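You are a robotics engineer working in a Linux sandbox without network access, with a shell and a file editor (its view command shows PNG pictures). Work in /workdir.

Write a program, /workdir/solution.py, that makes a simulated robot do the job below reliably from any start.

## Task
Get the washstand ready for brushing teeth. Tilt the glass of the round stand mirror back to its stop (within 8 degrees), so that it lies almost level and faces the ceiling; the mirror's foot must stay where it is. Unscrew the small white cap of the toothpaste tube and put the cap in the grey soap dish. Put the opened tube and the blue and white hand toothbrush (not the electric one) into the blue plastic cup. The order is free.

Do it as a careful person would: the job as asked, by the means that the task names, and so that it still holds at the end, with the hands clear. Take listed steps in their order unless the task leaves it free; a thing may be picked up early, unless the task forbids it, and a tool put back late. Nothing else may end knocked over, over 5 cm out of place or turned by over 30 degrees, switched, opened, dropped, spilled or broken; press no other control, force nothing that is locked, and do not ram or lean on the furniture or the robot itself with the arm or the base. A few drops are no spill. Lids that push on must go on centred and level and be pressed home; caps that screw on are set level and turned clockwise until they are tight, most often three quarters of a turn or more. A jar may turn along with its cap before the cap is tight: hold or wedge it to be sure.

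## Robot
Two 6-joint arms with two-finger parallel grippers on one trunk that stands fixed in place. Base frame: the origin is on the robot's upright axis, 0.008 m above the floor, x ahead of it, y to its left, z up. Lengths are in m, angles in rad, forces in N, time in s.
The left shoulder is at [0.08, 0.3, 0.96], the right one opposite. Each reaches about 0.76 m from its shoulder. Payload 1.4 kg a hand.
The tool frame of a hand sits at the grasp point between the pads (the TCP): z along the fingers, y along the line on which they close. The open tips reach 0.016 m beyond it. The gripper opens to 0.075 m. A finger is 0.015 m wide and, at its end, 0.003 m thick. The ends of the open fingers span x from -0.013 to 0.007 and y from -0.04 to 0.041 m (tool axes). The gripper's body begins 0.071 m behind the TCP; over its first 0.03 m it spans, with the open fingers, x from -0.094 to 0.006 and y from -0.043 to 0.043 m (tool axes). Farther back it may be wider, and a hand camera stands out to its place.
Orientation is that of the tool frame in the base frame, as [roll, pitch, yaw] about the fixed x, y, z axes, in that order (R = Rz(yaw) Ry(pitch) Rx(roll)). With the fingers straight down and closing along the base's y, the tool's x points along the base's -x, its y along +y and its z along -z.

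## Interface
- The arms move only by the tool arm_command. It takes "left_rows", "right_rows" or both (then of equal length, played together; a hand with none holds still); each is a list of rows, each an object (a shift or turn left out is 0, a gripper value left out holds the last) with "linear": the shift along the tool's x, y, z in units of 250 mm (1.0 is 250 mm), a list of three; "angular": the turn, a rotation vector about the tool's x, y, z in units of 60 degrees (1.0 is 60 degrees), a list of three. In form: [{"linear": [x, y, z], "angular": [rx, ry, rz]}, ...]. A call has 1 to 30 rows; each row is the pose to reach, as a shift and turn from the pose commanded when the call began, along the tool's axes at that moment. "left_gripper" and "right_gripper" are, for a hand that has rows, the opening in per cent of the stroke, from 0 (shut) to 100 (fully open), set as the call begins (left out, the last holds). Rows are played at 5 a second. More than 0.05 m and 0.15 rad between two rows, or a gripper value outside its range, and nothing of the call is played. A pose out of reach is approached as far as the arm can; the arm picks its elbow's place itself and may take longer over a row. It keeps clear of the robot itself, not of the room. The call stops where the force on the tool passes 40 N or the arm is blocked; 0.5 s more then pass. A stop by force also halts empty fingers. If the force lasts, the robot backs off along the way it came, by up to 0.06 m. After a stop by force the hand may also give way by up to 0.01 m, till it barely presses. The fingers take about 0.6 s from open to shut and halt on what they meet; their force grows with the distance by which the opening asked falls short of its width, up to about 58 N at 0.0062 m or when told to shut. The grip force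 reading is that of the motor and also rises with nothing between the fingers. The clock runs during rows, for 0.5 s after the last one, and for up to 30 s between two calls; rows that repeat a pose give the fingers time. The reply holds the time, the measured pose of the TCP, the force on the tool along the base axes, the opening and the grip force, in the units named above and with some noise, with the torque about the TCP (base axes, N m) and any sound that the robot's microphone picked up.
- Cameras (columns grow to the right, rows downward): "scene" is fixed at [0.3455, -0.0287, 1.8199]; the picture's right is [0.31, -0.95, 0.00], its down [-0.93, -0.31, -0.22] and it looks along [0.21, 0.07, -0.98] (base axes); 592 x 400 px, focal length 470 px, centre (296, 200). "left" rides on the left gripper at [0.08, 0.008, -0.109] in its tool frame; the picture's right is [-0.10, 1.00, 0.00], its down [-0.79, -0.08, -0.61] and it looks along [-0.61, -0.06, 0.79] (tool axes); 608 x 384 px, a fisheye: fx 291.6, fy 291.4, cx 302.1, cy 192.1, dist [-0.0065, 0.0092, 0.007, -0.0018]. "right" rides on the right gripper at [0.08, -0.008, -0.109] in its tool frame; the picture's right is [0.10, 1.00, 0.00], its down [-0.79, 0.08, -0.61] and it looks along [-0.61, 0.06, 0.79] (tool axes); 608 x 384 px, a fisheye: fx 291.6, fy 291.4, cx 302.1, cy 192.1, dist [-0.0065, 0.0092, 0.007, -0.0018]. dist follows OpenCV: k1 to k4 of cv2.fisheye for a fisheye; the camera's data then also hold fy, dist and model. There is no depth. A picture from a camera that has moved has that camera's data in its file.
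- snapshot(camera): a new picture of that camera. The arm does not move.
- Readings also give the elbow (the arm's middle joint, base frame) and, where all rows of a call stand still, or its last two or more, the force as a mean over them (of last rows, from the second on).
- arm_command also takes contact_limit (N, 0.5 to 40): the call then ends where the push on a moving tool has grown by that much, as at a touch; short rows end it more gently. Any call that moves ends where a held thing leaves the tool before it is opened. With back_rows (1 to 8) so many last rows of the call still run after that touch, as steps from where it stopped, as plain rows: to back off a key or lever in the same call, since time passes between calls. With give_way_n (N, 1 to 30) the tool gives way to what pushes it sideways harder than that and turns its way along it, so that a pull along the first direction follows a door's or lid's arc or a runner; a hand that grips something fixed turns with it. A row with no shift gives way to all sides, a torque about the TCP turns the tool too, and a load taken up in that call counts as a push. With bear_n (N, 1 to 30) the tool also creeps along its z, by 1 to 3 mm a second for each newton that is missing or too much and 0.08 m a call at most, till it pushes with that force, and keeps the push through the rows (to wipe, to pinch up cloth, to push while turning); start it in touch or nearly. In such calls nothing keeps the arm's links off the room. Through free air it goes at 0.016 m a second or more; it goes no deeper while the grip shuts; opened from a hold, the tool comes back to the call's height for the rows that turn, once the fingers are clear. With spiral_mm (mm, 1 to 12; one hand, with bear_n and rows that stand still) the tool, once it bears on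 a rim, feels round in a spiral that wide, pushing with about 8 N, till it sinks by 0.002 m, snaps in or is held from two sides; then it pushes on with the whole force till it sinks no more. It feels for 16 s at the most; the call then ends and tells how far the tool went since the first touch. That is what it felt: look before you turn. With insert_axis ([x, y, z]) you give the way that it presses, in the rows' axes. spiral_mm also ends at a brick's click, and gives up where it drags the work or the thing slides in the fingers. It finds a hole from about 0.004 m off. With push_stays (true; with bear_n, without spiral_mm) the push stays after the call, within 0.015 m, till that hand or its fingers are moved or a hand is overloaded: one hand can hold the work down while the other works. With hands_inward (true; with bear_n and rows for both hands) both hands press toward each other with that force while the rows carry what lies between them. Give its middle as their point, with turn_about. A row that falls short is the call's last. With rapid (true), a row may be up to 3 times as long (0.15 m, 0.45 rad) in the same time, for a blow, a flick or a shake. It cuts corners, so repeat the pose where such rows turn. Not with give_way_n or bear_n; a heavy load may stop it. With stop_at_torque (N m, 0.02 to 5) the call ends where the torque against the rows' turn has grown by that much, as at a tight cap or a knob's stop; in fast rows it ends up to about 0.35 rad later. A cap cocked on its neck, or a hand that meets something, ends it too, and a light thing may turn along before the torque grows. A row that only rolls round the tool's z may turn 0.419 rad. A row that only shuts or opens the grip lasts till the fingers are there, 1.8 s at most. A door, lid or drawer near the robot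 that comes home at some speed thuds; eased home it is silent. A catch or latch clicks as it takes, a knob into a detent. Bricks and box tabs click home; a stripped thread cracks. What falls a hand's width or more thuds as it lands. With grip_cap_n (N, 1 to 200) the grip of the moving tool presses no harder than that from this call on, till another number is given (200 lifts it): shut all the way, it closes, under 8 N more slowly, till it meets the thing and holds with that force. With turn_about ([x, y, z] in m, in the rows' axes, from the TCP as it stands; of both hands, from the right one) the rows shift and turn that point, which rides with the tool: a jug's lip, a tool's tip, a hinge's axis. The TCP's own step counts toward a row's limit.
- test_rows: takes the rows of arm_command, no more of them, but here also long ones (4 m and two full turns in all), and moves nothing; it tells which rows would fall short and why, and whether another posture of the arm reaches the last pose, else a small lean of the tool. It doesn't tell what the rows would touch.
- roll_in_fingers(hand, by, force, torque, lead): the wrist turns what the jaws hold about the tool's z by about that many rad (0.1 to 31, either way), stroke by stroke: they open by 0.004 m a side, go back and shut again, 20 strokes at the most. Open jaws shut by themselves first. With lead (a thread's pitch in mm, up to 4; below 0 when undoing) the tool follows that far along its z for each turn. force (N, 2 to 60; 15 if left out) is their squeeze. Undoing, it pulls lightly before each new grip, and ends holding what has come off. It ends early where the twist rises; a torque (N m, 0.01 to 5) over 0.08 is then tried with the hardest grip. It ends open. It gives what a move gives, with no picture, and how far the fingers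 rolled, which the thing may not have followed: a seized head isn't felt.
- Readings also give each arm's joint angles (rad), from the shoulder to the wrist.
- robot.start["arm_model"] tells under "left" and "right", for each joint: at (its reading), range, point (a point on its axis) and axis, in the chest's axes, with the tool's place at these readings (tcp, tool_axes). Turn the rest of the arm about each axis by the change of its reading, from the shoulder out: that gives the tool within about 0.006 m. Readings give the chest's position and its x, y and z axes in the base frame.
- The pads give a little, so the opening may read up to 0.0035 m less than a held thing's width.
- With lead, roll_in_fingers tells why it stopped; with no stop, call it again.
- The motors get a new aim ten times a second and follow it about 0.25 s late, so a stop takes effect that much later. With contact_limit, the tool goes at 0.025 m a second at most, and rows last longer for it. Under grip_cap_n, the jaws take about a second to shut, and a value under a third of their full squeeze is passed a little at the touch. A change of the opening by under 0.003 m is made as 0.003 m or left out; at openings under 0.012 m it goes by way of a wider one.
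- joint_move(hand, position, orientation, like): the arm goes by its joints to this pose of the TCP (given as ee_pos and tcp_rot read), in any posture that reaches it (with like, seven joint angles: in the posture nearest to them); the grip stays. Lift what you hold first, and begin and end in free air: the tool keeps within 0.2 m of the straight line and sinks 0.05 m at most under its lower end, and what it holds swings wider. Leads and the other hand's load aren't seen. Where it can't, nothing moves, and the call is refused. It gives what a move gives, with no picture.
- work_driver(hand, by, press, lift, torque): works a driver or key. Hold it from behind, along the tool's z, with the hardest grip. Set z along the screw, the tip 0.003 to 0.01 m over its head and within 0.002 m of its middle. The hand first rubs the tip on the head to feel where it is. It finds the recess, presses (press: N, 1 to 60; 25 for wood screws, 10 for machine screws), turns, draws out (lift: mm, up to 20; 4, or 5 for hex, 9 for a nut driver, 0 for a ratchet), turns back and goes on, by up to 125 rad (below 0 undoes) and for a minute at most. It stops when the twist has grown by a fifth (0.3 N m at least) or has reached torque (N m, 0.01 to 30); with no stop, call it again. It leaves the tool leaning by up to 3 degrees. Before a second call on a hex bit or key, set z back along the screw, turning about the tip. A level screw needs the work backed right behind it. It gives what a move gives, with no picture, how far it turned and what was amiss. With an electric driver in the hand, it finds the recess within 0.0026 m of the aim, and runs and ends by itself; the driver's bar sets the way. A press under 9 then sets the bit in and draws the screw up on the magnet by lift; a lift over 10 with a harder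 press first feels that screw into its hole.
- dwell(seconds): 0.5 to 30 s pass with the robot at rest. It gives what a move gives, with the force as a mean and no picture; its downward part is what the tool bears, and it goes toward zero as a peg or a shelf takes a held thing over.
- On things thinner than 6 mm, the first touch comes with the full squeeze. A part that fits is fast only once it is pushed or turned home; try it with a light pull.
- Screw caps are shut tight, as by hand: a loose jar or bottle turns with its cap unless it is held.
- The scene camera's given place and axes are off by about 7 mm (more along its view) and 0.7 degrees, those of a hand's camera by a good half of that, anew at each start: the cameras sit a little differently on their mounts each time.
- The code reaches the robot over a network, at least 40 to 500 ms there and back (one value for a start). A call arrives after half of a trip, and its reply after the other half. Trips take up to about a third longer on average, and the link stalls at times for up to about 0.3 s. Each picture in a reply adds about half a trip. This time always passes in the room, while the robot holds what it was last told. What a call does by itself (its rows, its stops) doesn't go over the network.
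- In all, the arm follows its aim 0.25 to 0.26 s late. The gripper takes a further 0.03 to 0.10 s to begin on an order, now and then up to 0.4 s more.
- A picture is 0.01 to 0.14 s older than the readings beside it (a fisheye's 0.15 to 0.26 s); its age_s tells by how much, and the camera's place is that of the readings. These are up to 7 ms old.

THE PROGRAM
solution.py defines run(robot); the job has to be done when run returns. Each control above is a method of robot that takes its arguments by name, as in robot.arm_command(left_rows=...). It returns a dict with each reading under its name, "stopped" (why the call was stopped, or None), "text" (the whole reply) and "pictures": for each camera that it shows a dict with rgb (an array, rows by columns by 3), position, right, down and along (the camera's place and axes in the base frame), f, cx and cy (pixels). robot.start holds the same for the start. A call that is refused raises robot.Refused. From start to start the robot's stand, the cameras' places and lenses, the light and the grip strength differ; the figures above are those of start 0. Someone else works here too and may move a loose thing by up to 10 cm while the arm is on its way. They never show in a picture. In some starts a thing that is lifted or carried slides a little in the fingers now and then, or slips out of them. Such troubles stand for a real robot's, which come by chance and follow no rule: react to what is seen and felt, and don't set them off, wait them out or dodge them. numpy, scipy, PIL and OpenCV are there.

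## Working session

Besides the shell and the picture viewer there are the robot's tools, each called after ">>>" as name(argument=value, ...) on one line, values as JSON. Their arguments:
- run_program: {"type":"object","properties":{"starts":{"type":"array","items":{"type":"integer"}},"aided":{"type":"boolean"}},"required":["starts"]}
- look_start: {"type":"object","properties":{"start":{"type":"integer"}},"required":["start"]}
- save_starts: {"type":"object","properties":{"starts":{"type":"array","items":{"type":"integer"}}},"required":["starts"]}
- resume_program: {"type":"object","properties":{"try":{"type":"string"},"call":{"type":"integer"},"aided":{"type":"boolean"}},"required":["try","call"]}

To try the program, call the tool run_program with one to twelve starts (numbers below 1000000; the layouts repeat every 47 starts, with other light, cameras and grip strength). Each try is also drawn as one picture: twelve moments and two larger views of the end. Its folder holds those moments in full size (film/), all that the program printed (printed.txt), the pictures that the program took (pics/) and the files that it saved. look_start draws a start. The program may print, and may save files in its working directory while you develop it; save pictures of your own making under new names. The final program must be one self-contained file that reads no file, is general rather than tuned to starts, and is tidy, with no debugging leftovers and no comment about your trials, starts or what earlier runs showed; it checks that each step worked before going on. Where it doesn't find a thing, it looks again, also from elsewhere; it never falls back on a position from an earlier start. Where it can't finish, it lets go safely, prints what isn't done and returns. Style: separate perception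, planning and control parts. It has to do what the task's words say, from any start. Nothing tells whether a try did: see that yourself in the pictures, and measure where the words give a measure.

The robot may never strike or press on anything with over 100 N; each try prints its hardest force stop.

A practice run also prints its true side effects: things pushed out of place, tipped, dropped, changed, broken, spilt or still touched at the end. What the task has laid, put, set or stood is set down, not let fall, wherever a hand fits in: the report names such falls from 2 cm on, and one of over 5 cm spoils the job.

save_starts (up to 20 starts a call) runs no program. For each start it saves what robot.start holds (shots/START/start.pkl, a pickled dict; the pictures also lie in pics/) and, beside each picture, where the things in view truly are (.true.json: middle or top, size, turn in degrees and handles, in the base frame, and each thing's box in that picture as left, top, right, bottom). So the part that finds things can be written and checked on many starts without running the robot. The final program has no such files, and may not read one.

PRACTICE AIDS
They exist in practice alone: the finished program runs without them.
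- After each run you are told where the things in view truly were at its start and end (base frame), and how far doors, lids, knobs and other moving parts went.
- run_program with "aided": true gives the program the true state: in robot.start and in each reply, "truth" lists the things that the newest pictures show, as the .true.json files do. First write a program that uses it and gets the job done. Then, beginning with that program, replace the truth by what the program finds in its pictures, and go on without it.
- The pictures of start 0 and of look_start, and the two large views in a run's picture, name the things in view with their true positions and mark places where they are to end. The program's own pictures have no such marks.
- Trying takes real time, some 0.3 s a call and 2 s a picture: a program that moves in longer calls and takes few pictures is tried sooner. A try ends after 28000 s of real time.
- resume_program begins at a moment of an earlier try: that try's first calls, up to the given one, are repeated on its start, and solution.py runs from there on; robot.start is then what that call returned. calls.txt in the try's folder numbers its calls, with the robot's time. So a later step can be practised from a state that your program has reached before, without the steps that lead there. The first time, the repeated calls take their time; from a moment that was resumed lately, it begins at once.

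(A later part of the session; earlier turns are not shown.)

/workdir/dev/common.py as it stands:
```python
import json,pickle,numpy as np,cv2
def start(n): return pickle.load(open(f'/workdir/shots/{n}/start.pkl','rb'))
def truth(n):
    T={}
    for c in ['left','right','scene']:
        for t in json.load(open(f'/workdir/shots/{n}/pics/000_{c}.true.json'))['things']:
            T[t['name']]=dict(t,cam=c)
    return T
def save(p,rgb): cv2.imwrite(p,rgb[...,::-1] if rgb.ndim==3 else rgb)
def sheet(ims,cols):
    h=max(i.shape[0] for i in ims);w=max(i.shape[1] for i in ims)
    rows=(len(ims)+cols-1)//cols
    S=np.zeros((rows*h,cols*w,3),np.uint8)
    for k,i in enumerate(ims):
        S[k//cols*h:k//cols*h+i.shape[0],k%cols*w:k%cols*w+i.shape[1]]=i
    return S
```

View /workdir/pics/sheet0.png

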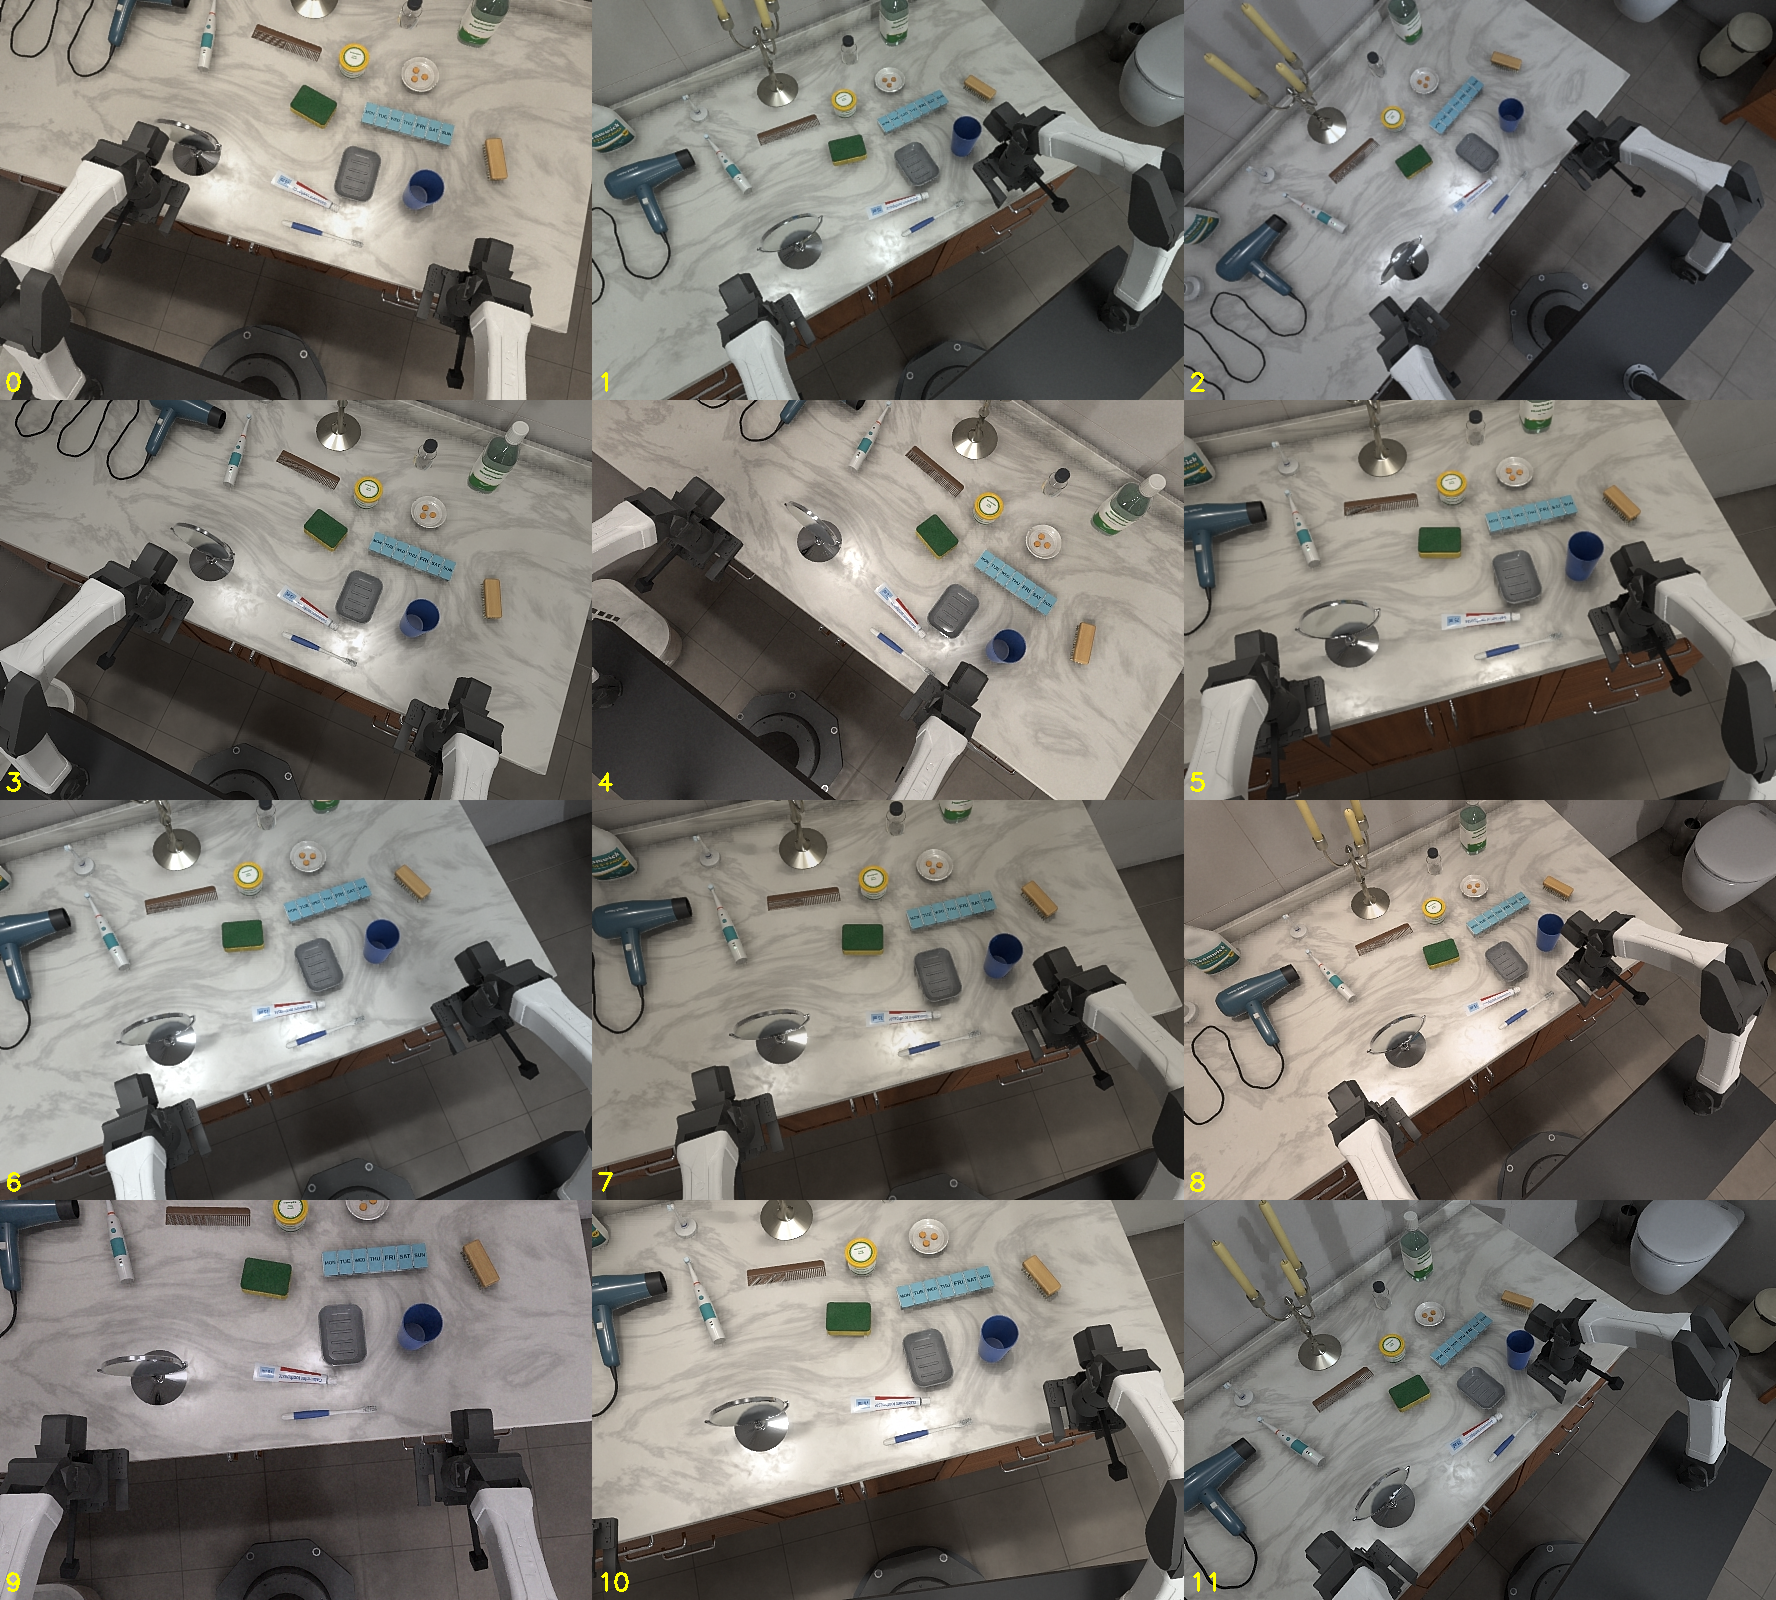

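```bash
cd /workdir/dev && python3 -c "
from common import *
ims=[]
for n in [0,3,5,9,10,4,6,7]:
    im=start(n)['pictures']['scene']['rgb'];T=truth(n)
    for k in ['stand mirror','toothpaste tube cap']:
        b=T[k]['box'];cx,cy=(b[0]+b[2])//2,(b[1]+b[3])//2
        r=55 if k[0]=='s' else 80
        c=cv2.getRectSubPix(im,(2*r,2*r),(cx,cy))
        ims.append(cv2.resize(c,(440,440),interpolation=cv2.INTER_CUBIC))
save('/workdir/pics/z.png',sheet(ims,4))
for n in range(60):
    p=start(n)['pictures']['scene'];l=start(n)['pictures']['left']
    print(n,p['position'],p['along'],p['f'],p['rgb'].shape,p.get('dist'),l['f'],l['cx'],l['cy'],l['rgb'].shape,l.get('model'),truth(n)['tilting mirror glass']['now'],truth(n)['tilting mirror glass']['shut_open'], start(n)['chest position'])
"
```

```text
0 [ 0.3455 -0.0287  1.8199] [ 0.2057  0.0682 -0.9762] 470.0 (400, 592, 3) None 291.6 302.1 192.1 (384, 608, 3) fisheye 0.0 [0.0, 80.0] [-0.0001, -0.0, 0.96]
1 [0.2517 0.1743 1.779 ] [ 0.3331 -0.2402 -0.9118] 412.1 (400, 592, 3) None 291.6 302.1 192.1 (384, 608, 3) fisheye 0.0 [0.0, 80.0] [-0.0001, 0.0001, 0.96]
2 [0.4456 0.0849 1.8413] [ 0.1314 -0.1271 -0.9831] 356.8 (400, 592, 3) None 291.6 302.1 192.1 (384, 608, 3) fisheye 0.0 [0.0, 80.0] [0.0, -0.0, 0.96]
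3 [ 0.3461 -0.0659  1.8269] [ 0.2493  0.1221 -0.9607] 452.3 (400, 592, 3) None 291.6 302.1 192.1 (384, 608, 3) fisheye 0.0 [0.0, 80.0] [-0.0, -0.0001, 0.9601]
4 [ 0.4053 -0.177   1.8406] [ 0.1713  0.1299 -0.9766] 439.3 (400, 592, 3) None 291.6 302.1 192.1 (384, 608, 3) fisheye 0.0 [0.0, 80.0] [-0.0001, 0.0001, 0.96]
5 [0.1732 0.0448 1.7841] [ 0.4362 -0.1203 -0.8918] 513.2 (400, 592, 3) None 291.6 302.1 192.1 (384, 608, 3) fisheye 0.0 [0.0, 80.0] [-0.0003, -0.0, 0.9598]
6 [0.3507 0.1023 1.8114] [ 0.2716 -0.1122 -0.9558] 467.6 (400, 592, 3) None 291.6 302.1 192.1 (384, 608, 3) fisheye 0.0 [0.0, 80.0] [-0.0, -0.0001, 0.9603]
7 [0.3096 0.0829 1.8088] [ 0.3069 -0.104  -0.946 ] 488.8 (400, 592, 3) None 291.6 302.1 192.1 (384, 608, 3) fisheye 0.0 [0.0, 80.0] [-0.0, -0.0001, 0.96]
8 [0.268  0.1822 1.7933] [ 0.3179 -0.2596 -0.9119] 388.5 (400, 592, 3) None 291.6 302.1 192.1 (384, 608, 3) fisheye 0.0 [0.0, 80.0] [-0.0001, 0.0, 0.9601]
9 [ 0.4464 -0.0373  1.8388] [ 0.1195 -0.0019 -0.9928] 536.5 (400, 592, 3) None 291.6 302.1 192.1 (384, 608, 3) fisheye 0.0 [0.0, 80.0] [-0.0002, -0.0, 0.96]
10 [0.2292 0.0688 1.8923] [ 0.2686 -0.0362 -0.9626] 549.5 (400, 592, 3) None 291.6 302.1 192.1 (384, 608, 3) fisheye 0.0 [0.0, 80.0] [-0.0, -0.0001, 0.96]
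11 [0.2809 0.2157 1.7909] [ 0.2696 -0.3338 -0.9033] 417.2 (400, 592, 3) None 291.6 302.1 192.1 (384, 608, 3) fisheye 0.0 [0.0, 80.0] [0.0, 0.0, 0.96]
12 [ 0.1819 -0.0159  1.7659] [ 0.3955 -0.0189 -0.9183] 515.2 (400, 592, 3) None 291.6 302.1 192.1 (384, 608, 3) fisheye 0.0 [0.0, 80.0] [-0.0, -0.0002, 0.9601]
13 [0.2601 0.1918 1.7875] [ 0.3055 -0.2654 -0.9145] 404.5 (400, 592, 3) None 291.6 302.1 192.1 (384, 608, 3) fisheye 0.0 [0.0, 80.0] [-0.0001, 0.0002, 0.9602]
14 [0.2466 0.0331 1.7992] [ 0.3245 -0.0463 -0.9448] 500.3 (400, 592, 3) None 291.6 302.1 192.1 (384, 608, 3) fisheye 0.0 [0.0, 80.0] [-0.0001, 0.0001, 0.96]
15 [0.3745 0.029  1.9127] [ 0.1065  0.0941 -0.9899] 445.8 (400, 592, 3) None 291.6 302.1 192.1 (384, 608, 3) fisheye 0.0 [0.0, 80.0] [-0.0, 0.0001, 0.9601]
16 [ 0.2569 -0.0143  1.8031] [ 0.2534 -0.0377 -0.9666] 500.2 (400, 592, 3) None 291.6 302.1 192.1 (384, 608, 3) fisheye 0.0 [0.0, 80.0] [0.0001, 0.0001, 0.96]
17 [ 0.379  -0.3824  1.781 ] [ 0.1829  0.3662 -0.9124] 411.5 (400, 592, 3) None 291.6 302.1 192.1 (384, 608, 3) fisheye 0.0 [0.0, 80.0] [-0.0002, -0.0001, 0.9602]
18 [ 0.1404 -0.089   1.7665] [ 0.397   0.1175 -0.9103] 460.3 (400, 592, 3) None 291.6 302.1 192.1 (384, 608, 3) fisheye 0.0 [0.0, 80.0] [-0.0002, -0.0, 0.9602]
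19 [ 0.408  -0.0681  1.8155] [ 0.1479  0.0414 -0.9881] 466.5 (400, 592, 3) None 291.6 302.1 192.1 (384, 608, 3) fisheye 0.0 [0.0, 80.0] [0.0001, 0.0, 0.96]
20 [ 0.387  -0.0175  1.836 ] [ 0.1205 -0.0359 -0.9921] 501.6 (400, 592, 3) None 291.6 302.1 192.1 (384, 608, 3) fisheye 0.0 [0.0, 80.0] [0.0001, 0.0, 0.9599]
21 [0.3546 0.0412 1.8062] [ 0.1526 -0.0618 -0.9864] 483.8 (400, 592, 3) None 291.6 302.1 192.1 (384, 608, 3) fisheye 0.0 [0.0, 80.0] [0.0, -0.0, 0.96]
22 [0.3033 0.1597 1.8041] [ 0.3095 -0.2077 -0.928 ] 402.2 (400, 592, 3) None 291.6 302.1 192.1 (384, 608, 3) fisheye 0.0 [0.0, 80.0] [-0.0001, 0.0001, 0.96]
23 [0.2502 0.0776 2.1358] [ 0.2607 -0.0551 -0.9638] 549.5 (400, 592, 3) None 291.6 302.1 192.1 (384, 608, 3) fisheye 0.0 [0.0, 80.0] [-0.0002, 0.0001, 0.9601]
24 [ 0.2618 -0.1533  1.7947] [ 0.3174  0.2266 -0.9208] 410.0 (400, 592, 3) None 291.6 302.1 192.1 (384, 608, 3) fisheye 0.0 [0.0, 80.0] [0.0001, -0.0, 0.9599]
25 [0.3316 0.042  1.8957] [ 0.1352  0.0501 -0.9896] 466.9 (400, 592, 3) None 291.6 302.1 192.1 (384, 608, 3) fisheye 0.0 [0.0, 80.0] [0.0, 0.0, 0.96]
26 [0.216  0.0734 1.7841] [ 0.4117 -0.0967 -0.9062] 502.2 (400, 592, 3) None 291.6 302.1 192.1 (384, 608, 3) fisheye 0.0 [0.0, 80.0] [-0.0, -0.0, 0.9601]
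27 [0.3417 0.2489 1.9125] [ 0.189  -0.1925 -0.9629] 451.3 (400, 592, 3) None 291.6 302.1 192.1 (384, 608, 3) fisheye 0.0 [0.0, 80.0] [0.0001, -0.0001, 0.9599]
28 [0.3344 0.1321 1.8156] [ 0.2922 -0.1043 -0.9506] 457.0 (400, 592, 3) None 291.6 302.1 192.1 (384, 608, 3) fisheye 0.0 [0.0, 80.0] [-0.0001, 0.0002, 0.9599]
29 [ 0.4194 -0.2103  1.8397] [ 0.1691  0.1386 -0.9758] 407.3 (400, 592, 3) None 291.6 302.1 192.1 (384, 608, 3) fisheye 0.0 [0.0, 80.0] [-0.0, 0.0002, 0.9599]
30 [0.2032 0.269  1.8971] [ 0.3163 -0.2226 -0.9222] 504.2 (400, 592, 3) None 291.6 302.1 192.1 (384, 608, 3) fisheye 0.0 [0.0, 80.0] [-0.0002, -0.0001, 0.96]
31 [0.4276 0.2407 1.7945] [ 0.1588 -0.3816 -0.9106] 403.5 (400, 592, 3) None 291.6 302.1 192.1 (384, 608, 3) fisheye 0.0 [0.0, 80.0] [-0.0001, -0.0, 0.9601]
32 [0.118  0.0257 2.1371] [ 0.3359 -0.0697 -0.9393] 549.5 (400, 592, 3) None 291.6 302.1 192.1 (384, 608, 3) fisheye 0.0 [0.0, 80.0] [0.0001, 0.0001, 0.9598]
33 [0.4544 0.0573 1.8232] [ 0.106  -0.0371 -0.9937] 452.4 (400, 592, 3) None 291.6 302.1 192.1 (384, 608, 3) fisheye 0.0 [0.0, 80.0] [-0.0001, -0.0, 0.96]
34 [ 0.3135 -0.163   1.8112] [ 0.2719  0.1176 -0.9551] 453.9 (400, 592, 3) None 291.6 302.1 192.1 (384, 608, 3) fisheye 0.0 [0.0, 80.0] [0.0001, 0.0001, 0.96]
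35 [0.2425 0.1198 1.7763] [ 0.3835 -0.1381 -0.9132] 475.9 (400, 592, 3) None 291.6 302.1 192.1 (384, 608, 3) fisheye 0.0 [0.0, 80.0] [-0.0001, 0.0001, 0.96]
36 [ 0.2175 -0.0303  1.7675] [ 0.3664  0.0599 -0.9285] 523.3 (400, 592, 3) None 291.6 302.1 192.1 (384, 608, 3) fisheye 0.0 [0.0, 80.0] [0.0, -0.0001, 0.9599]
37 [ 0.0669 -0.0232  2.084 ] [ 0.3824  0.0218 -0.9237] 549.5 (400, 592, 3) None 291.6 302.1 192.1 (384, 608, 3) fisheye 0.0 [0.0, 80.0] [0.0, -0.0001, 0.9601]
38 [ 0.2721 -0.0969  1.8037] [ 0.3181  0.0748 -0.9451] 475.9 (400, 592, 3) None 291.6 302.1 192.1 (384, 608, 3) fisheye 0.0 [0.0, 80.0] [0.0003, 0.0001, 0.9599]
39 [0.3225 0.027  1.822 ] [ 0.2125  0.014  -0.9771] 517.5 (400, 592, 3) None 291.6 302.1 192.1 (384, 608, 3) fisheye 0.0 [0.0, 80.0] [0.0001, -0.0002, 0.9601]
40 [ 0.3815 -0.0033  1.8177] [ 0.1041 -0.0097 -0.9945] 495.9 (400, 592, 3) None 291.6 302.1 192.1 (384, 608, 3) fisheye 0.0 [0.0, 80.0] [0.0002, -0.0, 0.96]
41 [ 0.1512 -0.0782  1.7475] [ 0.4126  0.0982 -0.9056] 472.3 (400, 592, 3) None 291.6 302.1 192.1 (384, 608, 3) fisheye 0.0 [0.0, 80.0] [-0.0001, -0.0001, 0.9601]
42 [0.2501 0.0548 1.8137] [ 0.3521 -0.1132 -0.9291] 501.8 (400, 592, 3) None 291.6 302.1 192.1 (384, 608, 3) fisheye 0.0 [0.0, 80.0] [-0.0001, -0.0, 0.9601]
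43 [ 0.3457 -0.0334  1.8322] [ 0.2196 -0.039  -0.9748] 524.1 (400, 592, 3) None 291.6 302.1 192.1 (384, 608, 3) fisheye 0.0 [0.0, 80.0] [-0.0001, 0.0001, 0.9601]
44 [ 0.1712 -0.0295  1.759 ] [ 0.4037  0.0321 -0.9143] 536.8 (400, 592, 3) None 291.6 302.1 192.1 (384, 608, 3) fisheye 0.0 [0.0, 80.0] [0.0002, -0.0, 0.9599]
45 [0.4434 0.1203 1.8337] [ 0.1364 -0.1636 -0.9771] 351.7 (400, 592, 3) None 291.6 302.1 192.1 (384, 608, 3) fisheye 0.0 [0.0, 80.0] [-0.0, -0.0, 0.96]
46 [ 0.3328 -0.2981  1.7599] [ 0.2167  0.3797 -0.8994] 417.0 (400, 592, 3) None 291.6 302.1 192.1 (384, 608, 3) fisheye 0.0 [0.0, 80.0] [0.0003, 0.0, 0.9599]
47 [ 1.8320e-01 -1.0000e-04  1.7884e+00] [ 0.3818  0.0234 -0.9239] 542.1 (400, 592, 3) None 291.6 302.1 192.1 (384, 608, 3) fisheye 0.0 [0.0, 80.0] [-0.0001, 0.0001, 0.96]
48 [ 0.3947 -0.0304  1.8349] [ 0.0975 -0.0825 -0.9918] 387.5 (400, 592, 3) None 291.6 302.1 192.1 (384, 608, 3) fisheye 0.0 [0.0, 80.0] [0.0001, -0.0002, 0.9598]
49 [0.3466 0.0237 1.8119] [ 0.1809 -0.0165 -0.9834] 493.4 (400, 592, 3) None 291.6 302.1 192.1 (384, 608, 3) fisheye 0.0 [0.0, 80.0] [0.0001, -0.0, 0.9601]
50 [0.356  0.11   1.8277] [ 0.2518 -0.0923 -0.9634] 477.0 (400, 592, 3) None 291.6 302.1 192.1 (384, 608, 3) fisheye 0.0 [0.0, 80.0] [-0.0001, 0.0001, 0.9601]
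51 [ 0.1307 -0.128   1.7454] [ 0.4304  0.1647 -0.8875] 455.4 (400, 592, 3) None 291.6 302.1 192.1 (384, 608, 3) fisheye 0.0 [0.0, 80.0] [-0.0001, 0.0002, 0.96]
52 [ 0.3799 -0.0439  1.8263] [ 0.1502 -0.0201 -0.9885] 518.7 (400, 592, 3) None 291.6 302.1 192.1 (384, 608, 3) fisheye 0.0 [0.0, 80.0] [0.0, 0.0001, 0.9601]
53 [ 0.4411 -0.1785  1.8169] [ 0.1697  0.238  -0.9563] 374.3 (400, 592, 3) None 291.6 302.1 192.1 (384, 608, 3) fisheye 0.0 [0.0, 80.0] [-0.0001, 0.0001, 0.9601]
54 [0.3993 0.1045 1.8189] [ 0.209  -0.1131 -0.9714] 445.2 (400, 592, 3) None 291.6 302.1 192.1 (384, 608, 3) fisheye 0.0 [0.0, 80.0] [0.0001, -0.0, 0.9601]
55 [ 0.1792 -0.169   1.7912] [ 0.4074  0.0957 -0.9082] 479.8 (400, 592, 3) None 291.6 302.1 192.1 (384, 608, 3) fisheye 0.0 [0.0, 80.0] [-0.0, 0.0, 0.96]
56 [ 0.1712 -0.0104  1.8546] [ 0.3131  0.0555 -0.9481] 549.5 (400, 592, 3) None 291.6 302.1 192.1 (384, 608, 3) fisheye 0.0 [0.0, 80.0] [-0.0001, -0.0001, 0.96]
57 [0.3488 0.1007 1.9001] [ 0.1427 -0.0638 -0.9877] 466.9 (400, 592, 3) None 291.6 302.1 192.1 (384, 608, 3) fisheye 0.0 [0.0, 80.0] [0.0, -0.0001, 0.9599]
58 [0.4039 0.2916 1.7821] [ 0.0738 -0.4709 -0.8791] 437.6 (400, 592, 3) None 291.6 302.1 192.1 (384, 608, 3) fisheye 0.0 [0.0, 80.0] [0.0001, -0.0, 0.9599]
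59 [ 0.2368 -0.0019  1.7958] [ 0.3233 -0.0398 -0.9455] 531.6 (400, 592, 3) None 291.6 302.1 192.1 (384, 608, 3) fisheye 0.0 [0.0, 80.0] [0.0001, 0.0, 0.9601]
```

View /workdir/pics/z.png

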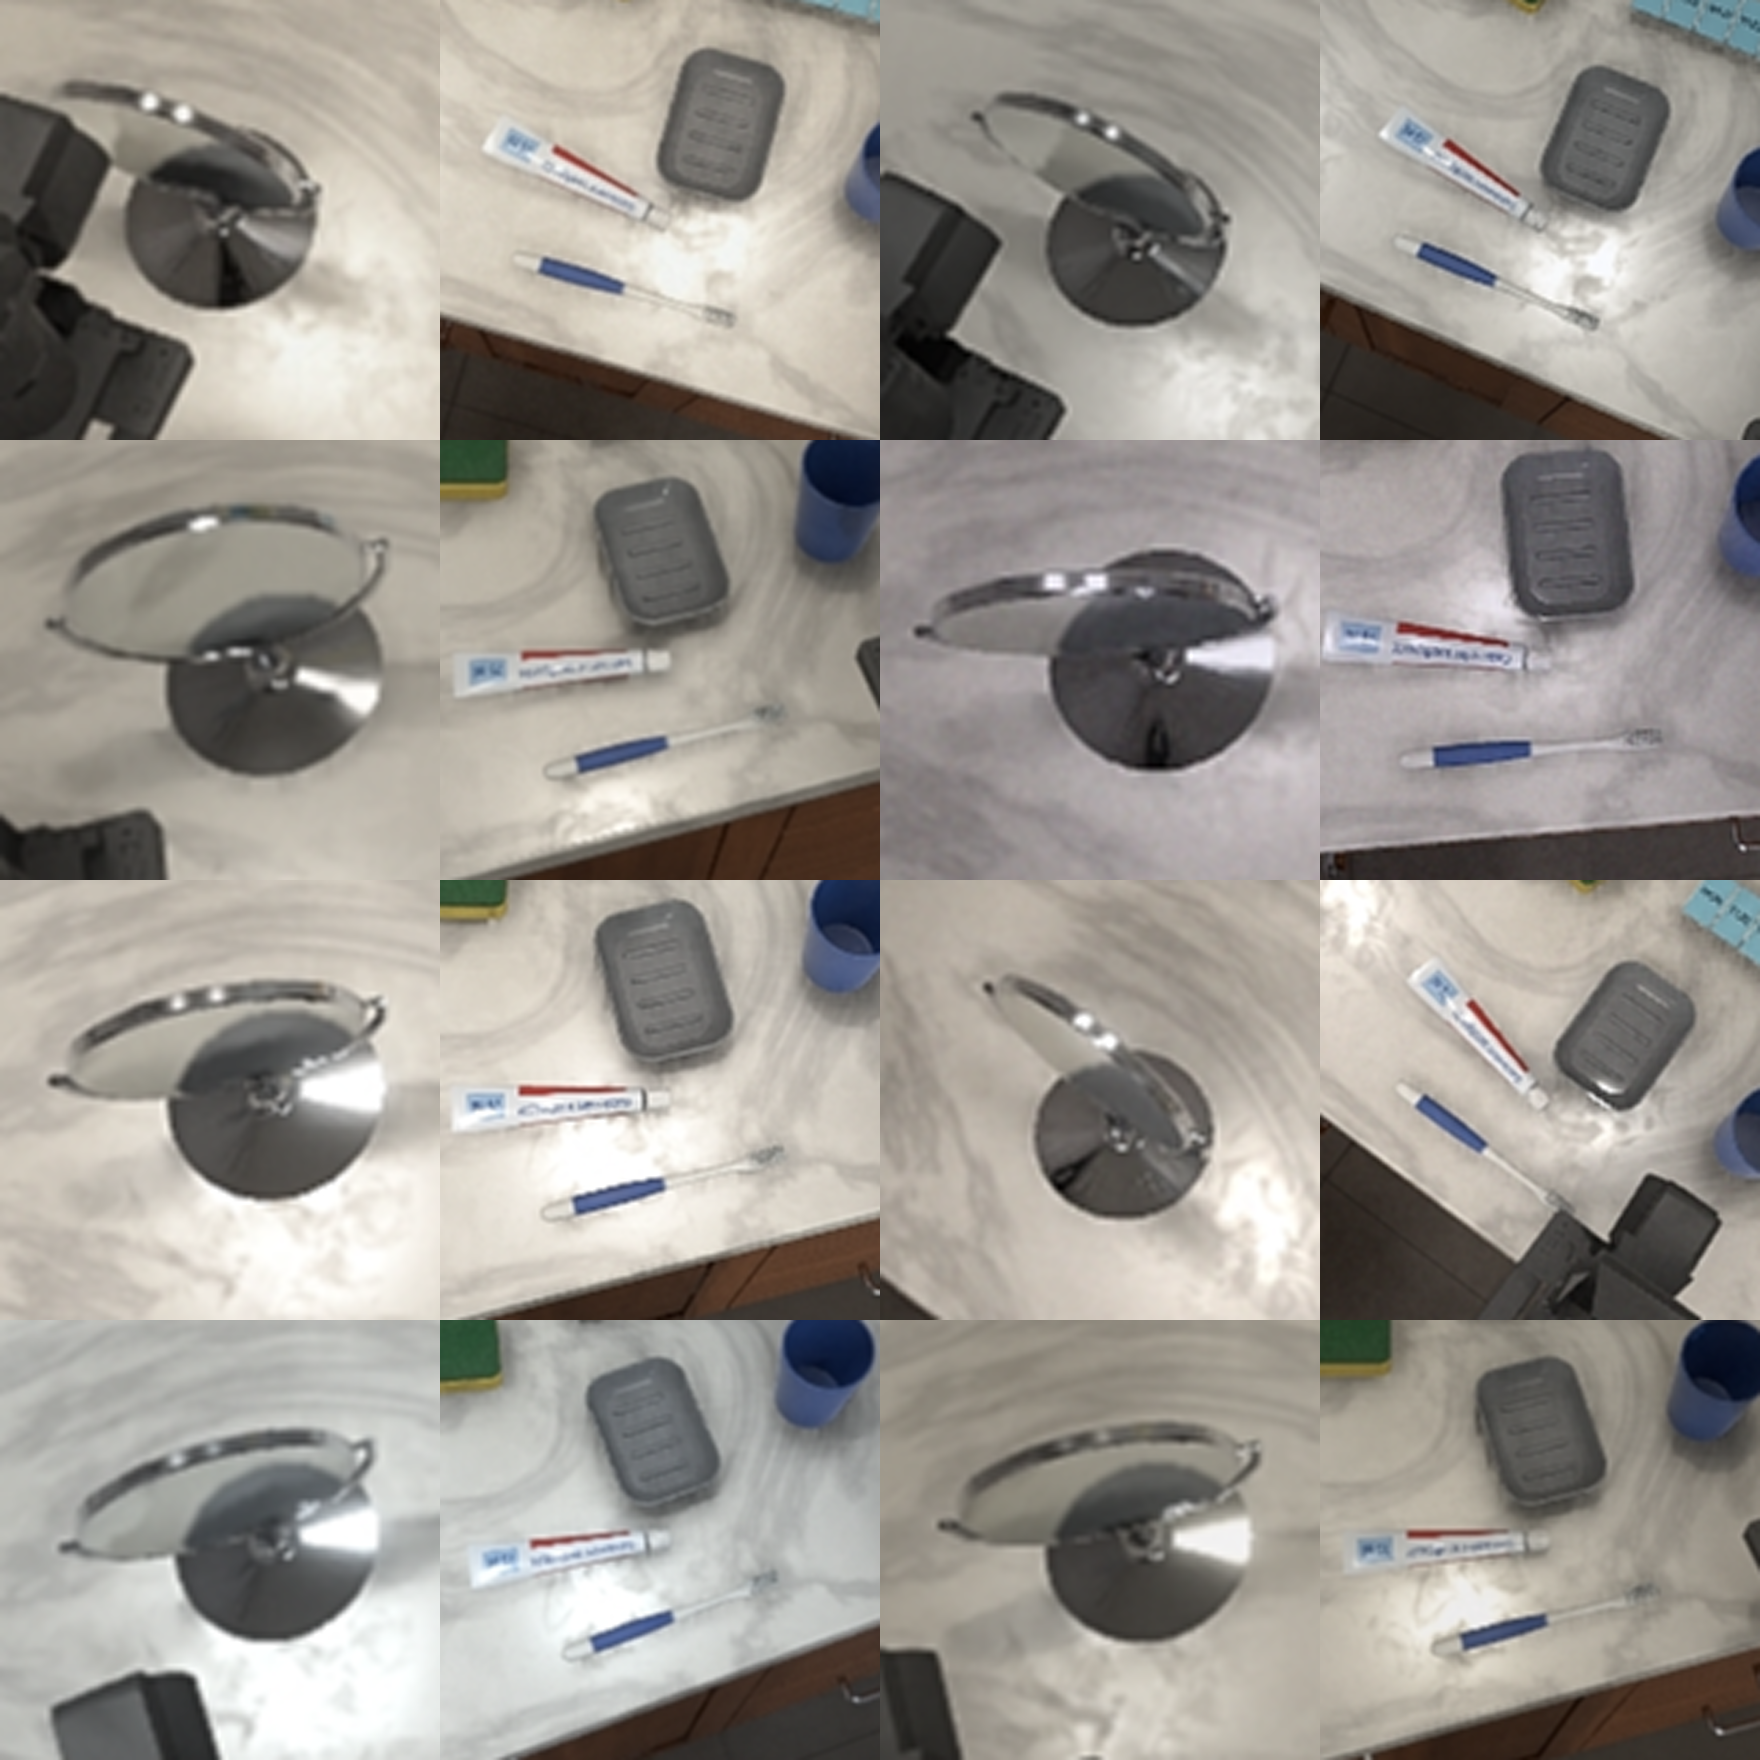

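```bash
cd /workdir/dev && cat > kin.py <<'E'
import numpy as np
from scipy.spatial.transform import Rotation as Rot
from scipy.optimize import least_squares
J=[0,1,3,4,5,6]
def rv(v): return Rot.from_rotvec(v).as_matrix()
class Kin:
    def __init__(s,m,chest=(0,0,0.96)):
        c=np.array(chest)
        s.q0=np.array(m['at'])[J]; s.lim=np.array(m['range'])[J]
        s.pt=np.array(m['point'])[J]+c; s.ax=np.array(m['axis'])[J]; s.ax/=np.linalg.norm(s.ax,axis=1)[:,None]
        s.p0=np.array(m['tcp'])+c; s.R0=Rot.from_matrix(np.array(m['tool_axes']).T).as_matrix()
    def fk(s,q,full=False):
        R=np.eye(3);t=np.zeros(3);P=[];A=[]
        for i in range(6):
            P.append(R@s.pt[i]+t);A.append(R@s.ax[i])
            r=rv(s.ax[i]*(q[i]-s.q0[i]))
            t=t+R@(s.pt[i]-r@s.pt[i]);R=R@r
        p=R@s.p0+t
        if full:
            P=np.array(P);A=np.array(A)
            return p,R@s.R0,np.vstack([np.cross(A,p-P).T,A.T]),P
        return p,R@s.R0
    def ik(s,p,R,q=None):
        q=s.q0.copy() if q is None else np.array(q)
        for it in range(80):
            pp,RR,Jm,_=s.fk(q,True)
            e=np.r_[p-pp,0.2*Rot.from_matrix(R@RR.T).as_rotvec()]
            if np.linalg.norm(e)<1e-5:break
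            Jm[3:]*=0.2
            dq=Jm.T@np.linalg.solve(Jm@Jm.T+1e-4*np.eye(6),e)
            dq*=min(1,0.4/np.abs(dq).max())
            q=np.clip(q+dq,s.lim[:,0],s.lim[:,1])
        return q,np.linalg.norm(e),np.minimum(q-s.lim[:,0],s.lim[:,1]-q).min()
def frame(z,y):
    z=np.array(z,float);z/=np.linalg.norm(z);y=np.array(y,float);y-=z*(y@z);y/=np.linalg.norm(y)
    return np.c_[np.cross(y,z),y,z]
E
python3 -c "
from common import *;from kin import *
np.set_printoptions(precision=4,suppress=True,linewidth=150)
for n in [0,1,2]:
  s=start(n)
  for h in ['left','right']:
    K=Kin(s['arm_model'][h])
    p,R,Jm,P=K.fk([0,0,np.pi/2,0,np.pi/2,0],True)
    print(h,p,Rot.from_matrix(R).as_euler('xyz'))
    if n==0: print(R,P,Jm[3:].T,sep='\n')
    print(np.array(s[h+'_joint angles']))
"
```

```text
left [0.5654 0.3    1.24  ] [1.4077 1.5707 1.4078]
[[ 0.     -0.0001  1.    ]
 [ 0.0001  1.      0.0001]
 [-1.      0.0001  0.    ]]
[[0.06   0.3    0.9191]
 [0.08   0.3    0.96  ]
 [0.08   0.2999 1.224 ]
 [0.325  0.3    1.284 ]
 [0.3991 0.3    1.3235]
 [0.4343 0.3    1.284 ]]
[[ 0.      0.     -1.    ]
 [-0.      1.      0.    ]
 [-0.      1.     -0.    ]
 [-0.      1.     -0.    ]
 [ 0.      0.      1.    ]
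 [-1.     -0.0001 -0.    ]]
[ 0.005  0.466  0.     1.632  1.042  1.578 -0.003]
right [ 0.5653 -0.3     1.2401] [0.9757 1.5707 0.9756]
[[ 0.      0.      1.    ]
 [ 0.0001  1.     -0.    ]
 [-1.      0.0001  0.    ]]
[[ 0.06   -0.3     0.9191]
 [ 0.08   -0.3     0.96  ]
 [ 0.08   -0.3     1.224 ]
 [ 0.325  -0.2999  1.2841]
 [ 0.3991 -0.3     1.3235]
 [ 0.4343 -0.3     1.284 ]]
[[ 0.      0.      1.    ]
 [ 0.      1.      0.    ]
 [ 0.      1.      0.    ]
 [ 0.      1.     -0.    ]
 [ 0.0001 -0.     -1.    ]
 [ 1.     -0.      0.    ]]
[-0.005  0.466  0.     1.628  1.038  1.566 -0.005]
left [0.5653 0.3    1.24  ] [0.7135 1.5707 0.7135]
[ 0.007  0.463  0.     1.618  1.072  1.564 -0.005]
right [ 0.5653 -0.3001  1.2399] [-3.1112  1.5706 -3.1113]
[-0.005  0.468  0.     1.63   1.058  1.571 -0.005]
left [0.5653 0.3    1.24  ] [0.0182 1.5707 0.0182]
[ 0.002  0.464  0.     1.628  1.044  1.574 -0.005]
right [ 0.5653 -0.3     1.24  ] [0.1205 1.5707 0.1205]
[-0.005  0.468  0.     1.628  1.045  1.564 -0.005]
```

```bash
cd /workdir/dev && cat > ctl0.py <<'E'
import pickle
from scipy.spatial.transform import Slerp
np.set_printoptions(precision=4,suppress=True,linewidth=150)
class Arm:
    def __init__(s,bot,h):
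        s.bot=bot;s.h=h;s.K=Kin(bot.model[h]);s.cp,s.cR=s.p,s.R
    @property
    def p(s): return np.array(s.bot.last[s.h+'_ee_pos'])
    @property
    def R(s): return Rot.from_euler('xyz',s.bot.last[s.h+'_tcp_rot']).as_matrix()
    @property
    def q(s): return np.array(s.bot.last[s.h+'_joint angles'])[J]
    def rows(s,poses):
        return [dict(linear=list(map(float,s.cR.T@(p-s.cp)/0.25)),angular=list(map(float,Rot.from_matrix(s.cR.T@R).as_rotvec()/(np.pi/3)))) for p,R in poses]
    def play(s,poses,grip=None,**kw):
        for i in range(0,len(poses),30):
            ch=poses[i:i+30]
            a={s.h+'_rows':s.rows(ch)}
            if grip is not None:a[s.h+'_gripper']=grip
            r=s.bot.call('arm_command',**a,**kw)
            if r['stopped']:
                print('STOP',r['stopped']);s.cp,s.cR=s.p,s.R;return r
            s.cp,s.cR=ch[-1]
        return r
    def move(s,p,R=None,step=0.03,astep=0.12,hold=0,**kw):
        R=s.cR if R is None else R;p=np.array(p,float)
        w=Rot.from_matrix(R@s.cR.T).as_rotvec()
        n=int(max(1,np.ceil(np.linalg.norm(p-s.cp)/step),np.ceil(np.linalg.norm(w)/astep)))
        return s.play([(s.cp+(p-s.cp)*k/n,rv(w*k/n)@s.cR) for k in range(1,n+1)]+[(p,R)]*hold,**kw)
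    def jmove(s,p,R,seed=None,**kw):
        q0,_,_=s.K.ik(s.cp,s.cR,s.q);q1,e,m=s.K.ik(np.array(p,float),R,q0 if seed is None else seed)
        if e>1e-3: print('IK err',e)
        n=int(np.ceil(np.abs(q1-q0).max()/0.07))+1
        return s.play([s.K.fk(q0+(q1-q0)*k/n) for k in range(1,n+1)],**kw)
    def settle(s,p,R,n=2):
        for _ in range(n):
            s.move(s.cp+(p-s.p),R@s.R.T@s.cR)
    def show(s,tag=''):
        L=s.bot.last
        print(tag,'t',L['clock'],s.h,'p',s.p,'err mm',(s.p-s.cp)*1000,'deg',np.degrees(Rot.from_matrix(s.R@s.cR.T).as_rotvec()).round(1),'F',L[s.h+'_contact_force'],'T',L[s.h+'_ft_torque'],'w',L[s.h+'_gripper_width'],L[s.h+'_grasp_force'],'q',s.q)
class Bot:
    def __init__(s,robot):
        s.r=robot;s.last=dict(robot.start);s.model=robot.start.get('arm_model');s.log=[('start',{},robot.start)]
        s.L=Arm(s,'left');s.R=Arm(s,'right')
    def call(s,name,**kw):
        r=getattr(s.r,name)(**kw);s.last.update(r);s.log.append((name,kw,r));return r
    def snap(s,c): return s.call('snapshot',camera=c)['pictures'][c]
    def dump(s): pickle.dump(s.log,open('log.pkl','wb'))
E
cat > ex1.py <<'E'
def run(robot):
    b=Bot(robot);L,R=b.L,b.R
    print(robot.start['truth'])
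    print([m for m in dir(robot) if not m.startswith('_')])
    r=R.move(R.p+[0,0,0.12]);print(r['text'],r.keys(),r['pictures'].keys());R.show()
    r=L.move(L.p+[0,0,0.12]);L.show()
    r=b.call('test_rows',right_rows=R.rows([(R.cp+[0.3,0,0],R.cR)]));print(r)
    r=b.call('snapshot',camera='scene');print(r['text'],r.keys())
    r=b.call('dwell',seconds=1);print(r['text'])
    R.show()
    # look at each other
    R.jmove([0.42,-0.06,1.05],frame([0.3,1,0],[-1,0.3,0]));R.show()
    L.jmove([0.42,0.10,1.05],frame([0.3,-1,0],[1,0.3,0]));L.show()
    b.snap('scene');b.snap('left');b.snap('right')
    R.jmove([0.42,-0.06,1.05],frame([0.3,1,0],[0,0,1]));R.show()
    b.snap('scene');b.snap('left');b.snap('right')
    R.move(R.cp,grip=0);R.show();L.move(L.cp,grip=0);L.show()
    b.snap('scene');b.snap('left');b.snap('right')
    R.move(R.cp,grip=40);R.show();L.move(L.cp,grip=40);L.show()
    b.snap('left');b.snap('right')
    L.jmove([0.35,0.3,1.05],frame([0,0,-1],[0,1,0]));L.show()
    R.jmove([0.42,-0.0,1.35],frame([0.3,1,0],[0,0,1]),grip=100);R.show();b.snap('scene')
    R.jmove([0.42,-0.0,1.35],frame([0.3,1,0],[-1,0.3,0]));R.show();b.snap('scene')
    for z in [0.93,0.87,0.83]:
        R.jmove([0.585,0.01,z],frame([0.17*.5,0.98*.5,-0.87],[-0.98,0.17,0]));R.show();b.snap('right')
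    b.snap('scene')
    R.move([0.51,-0.04,0.88]);R.show();b.snap('right')
    R.move([0.51,-0.04,0.83]);R.show();b.snap('right')
    R.move([0.51,-0.04,0.98]);R.show()
    R.jmove([0.6,-0.12,0.95],frame([0.6,0.2,-0.7],[0,1,0]));R.show();b.snap('right')
    L.jmove([0.5,0.3,0.97],frame([0.7,0,-0.7],[0,1,0]),grip=100);L.show();b.snap('left')
    L.jmove([0.5,0.3,0.88],frame([0.5,0,-0.7],[0,1,0]),grip=100);L.show();b.snap('left')
    b.dump()
E
cat kin.py ctl0.py ex1.py > ../solution.py
```

```text
(no output)
```

>>> run_program(starts=[0], aided=true)

```text
start 0: the program ran to its end; ended at 93 s after 49 calls; force stops 0; side effects: none; picture: runs/004_start0/film.png
truly, at the start (base frame, m): tilting mirror glass middle [0.6, 0.298, 0.89], turned to 0.0 degrees (shut 0.0, open 80.0); spare toothbrush middle [0.512, -0.035, 0.781], turned -88.0 degrees; plastic cup middle [0.658, -0.21, 0.822], turned -178.0 degrees; toothpaste tube middle [0.589, 0.031, 0.778], turned 169.0 degrees; stand mirror middle [0.6, 0.298, 0.831], turned -178.0 degrees; toothpaste tube cap middle [0.575, -0.046, 0.783], turned 169.0 degrees; soap dish middle [0.663, -0.07, 0.784], turned -178.0 degrees; right top drawer middle [0.691, -0.358, 0.624], slid to 0.0 (shut 0.0, open 0.38); nail brush middle [0.793, -0.355, 0.789], turned -158.0 degrees; sunday lid middle [0.816, -0.234, 0.798], turned to -0.0 degrees (shut 0.0, open 115.0); saturday lid middle [0.815, -0.204, 0.798], turned to -0.0 degrees (shut 0.0, open 115.0); friday lid middle [0.814, -0.174, 0.798], turned to -0.0 degrees (shut 0.0, open 115.0)
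truly, at the end (base frame, m): tilting mirror glass middle [0.6, 0.298, 0.89], turned to 0.0 degrees (shut 0.0, open 80.0); spare toothbrush middle [0.512, -0.035, 0.781], turned -88.0 degrees; plastic cup middle [0.658, -0.21, 0.822], turned -178.0 degrees; toothpaste tube middle [0.589, 0.031, 0.778], turned 169.0 degrees; stand mirror middle [0.6, 0.298, 0.831], turned -178.0 degrees; toothpaste tube cap middle [0.575, -0.046, 0.783], turned 169.0 degrees; soap dish middle [0.663, -0.07, 0.784], turned -178.0 degrees; wednesday lid middle [0.812, -0.114, 0.798], turned to -0.0 degrees (shut 0.0, open 115.0); tuesday lid middle [0.81, -0.084, 0.798], turned to -0.0 degrees (shut 0.0, open 115.0); thursday lid middle [0.813, -0.144, 0.798], turned to -0.0 degrees (shut 0.0, open 115.0); monday lid middle [0.809, -0.054, 0.798], turned to -0.0 degrees (shut 0.0, open 115.0); friday lid middle [0.814, -0.174, 0.798], turned to -0.0 degrees (shut 0.0, open 115.0); weekly pill box middle [0.816, -0.144, 0.784], turned -178.0 degrees; saturday lid middle [0.815, -0.204, 0.798], turned to -0.0 degrees (shut 0.0, open 115.0); sunday lid middle [0.816, -0.234, 0.798], turned to -0.0 degrees (shut 0.0, open 115.0); sponge middle [0.788, 0.075, 0.788]
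truly, parts that move: tilting mirror glass turns from 0 (shut) to 80 (open) degrees: 0 at the start, 0 to 0 on the way, 0 at the end; right top drawer slides from 0 (shut) to 380 (open) mm: 0 at the start, 0 to 0 on the way, 0 at the end; sunday lid turns from 0 (shut) to 115 (open) degrees: -0 at the start, -0 to -0 on the way, -0 at the end; saturday lid turns from 0 (shut) to 115 (open) degrees: -0 at the start, -0 to -0 on the way, -0 at the end; friday lid turns from 0 (shut) to 115 (open) degrees: -0 at the start, -0 to -0 on the way, -0 at the end; monday lid turns from 0 (shut) to 115 (open) degrees: -0 at the start, -0 to -0 on the way, -0 at the end; tuesday lid turns from 0 (shut) to 115 (open) degrees: -0 at the start, -0 to -0 on the way, -0 at the end; wednesday lid turns from 0 (shut) to 115 (open) degrees: -0 at the start, -0 to -0 on the way, -0 at the end
97] deg [-0.  -0.1  0.5] F [1.6, -0.3, 0.4] T [0.01, 0.04, 0.07] w 0.03 0.0 q [ 0.127  0.026  2.327 -0.785  0.428  0.   ]
IK err 0.035024771587541165
 t 51.6 left p [0.3924 0.298  1.0477] err mm [15.4051 -2.0037 -0.3569] deg [-0.4 -4.1 -0.2] F [0.0, 0.1, -0.9] T [-0.04, -0.45, 0.02] w 0.03 0.0 q [0.002 0.278 1.22  1.463 1.564 0.   ]
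 t 56.6 right p [ 0.4232 -0.0014  1.3468] err mm [ 3.2002 -1.3999 -3.1996] deg [0.  0.4 0.1] F [-2.3, -1.0, -3.9] T [0.02, -0.1, 0.02] w 0.0749 0.1 q [0.34  0.272 0.984 0.316 0.63  1.576]
 t 62.9 right p [ 0.4228 -0.0006  1.3474] err mm [ 2.7997 -0.6001 -2.6007] deg [ 0.1  0.8 -0. ] F [6.1, 2.7, 7.9] T [-0.04, 0.16, -0.01] w 0.0749 0.0 q [0.417 0.276 0.752 0.545 0.709 0.012]
IK err 0.0436602191033374
 t 67.1 right p [ 0.5512 -0.0075  0.9213] err mm [2.2062 0.1138 6.6088] deg [ 0.9 -0.4 -0.3] F [0.4, 0.3, 0.7] T [0.0, 0.07, -0.02] w 0.0749 0.0 q [ 0.473  1.028  0.569  1.091  1.159 -0.819]
IK err 0.030328790073528605
 t 69.3 right p [ 0.5594 -0.0025  0.8691] err mm [0.6873 0.3598 6.891 ] deg [ 0.5 -0.4 -0.3] F [-6.4, -2.7, 0.4] T [-0.01, 0.01, 0.0] w 0.0749 0.1 q [ 0.475  1.124  0.585  1.011  1.164 -0.829]
IK err 0.02388908435183643
 t 71.7 right p [ 0.5634 -0.0009  0.8299] err mm [-0.3732 -0.5327  4.3942] deg [ 0.2 -0.  -0.2] F [-13.5, -7.3, -1.0] T [0.02, -0.01, 0.04] w 0.0749 0.0 q [ 0.475  1.197  0.593  0.949  1.166 -0.833]
 t 74.6 right p [ 0.5104 -0.0386  0.8788] err mm [ 0.4  1.4 -1.2] deg [-0.2  0.2 -0.3] F [6.1, 3.6, 0.6] T [-0.01, 0.04, -0.05] w 0.0749 0.1 q [ 0.457  0.782  1.173  0.799  1.162 -0.85 ]
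 t 76.6 right p [ 0.5108 -0.0381  0.8381] err mm [0.8 1.9 8.1] deg [ 0.4 -0.8 -0.3] F [0.0, 1.0, 3.2] T [-0.02, 0.07, -0.05] w 0.0749 0.0 q [ 0.459  0.805  1.302  0.627  1.164 -0.85 ]
 t 79.4 right p [ 0.5113 -0.04    0.9853] err mm [1.3 0.  5.3] deg [ 0.3 -0.8 -0.2] F [-8.0, -3.1, -3.5] T [0.01, -0.06, -0.02] w 0.0749 0.1 q [ 0.454  0.803  0.712  1.22   1.162 -0.855]
 t 83.7 right p [ 0.5998 -0.1184  0.9419] err mm [-0.1953  1.6015 -8.0976] deg [-0.1  1.   0.7] F [6.3, 3.1, 1.6] T [-0.02, 0.08, 0.06] w 0.0749 0.0 q [0.3   0.71  1.138 0.578 1.546 0.22 ]
 t 89.1 left p [0.4995 0.2988 0.9664] err mm [-0.4997 -1.2    -3.5997] deg [-0.   0.9 -0.1] F [6.0, 1.6, 0.9] T [-0.06, 0.07, -0.03] w 0.0745 0.0 q [0.003 0.14  1.878 0.353 1.571 0.   ]
 t 91.7 left p [0.501  0.3004 0.8855] err mm [1.0008 0.4    5.5006] deg [-0.  -0.6  0.1] F [-5.6, -0.7, 0.0] T [0.05, -0.01, 0.03] w 0.0745 0.1 q [-0.002  0.33   1.909  0.272  1.571  0.   ]
```

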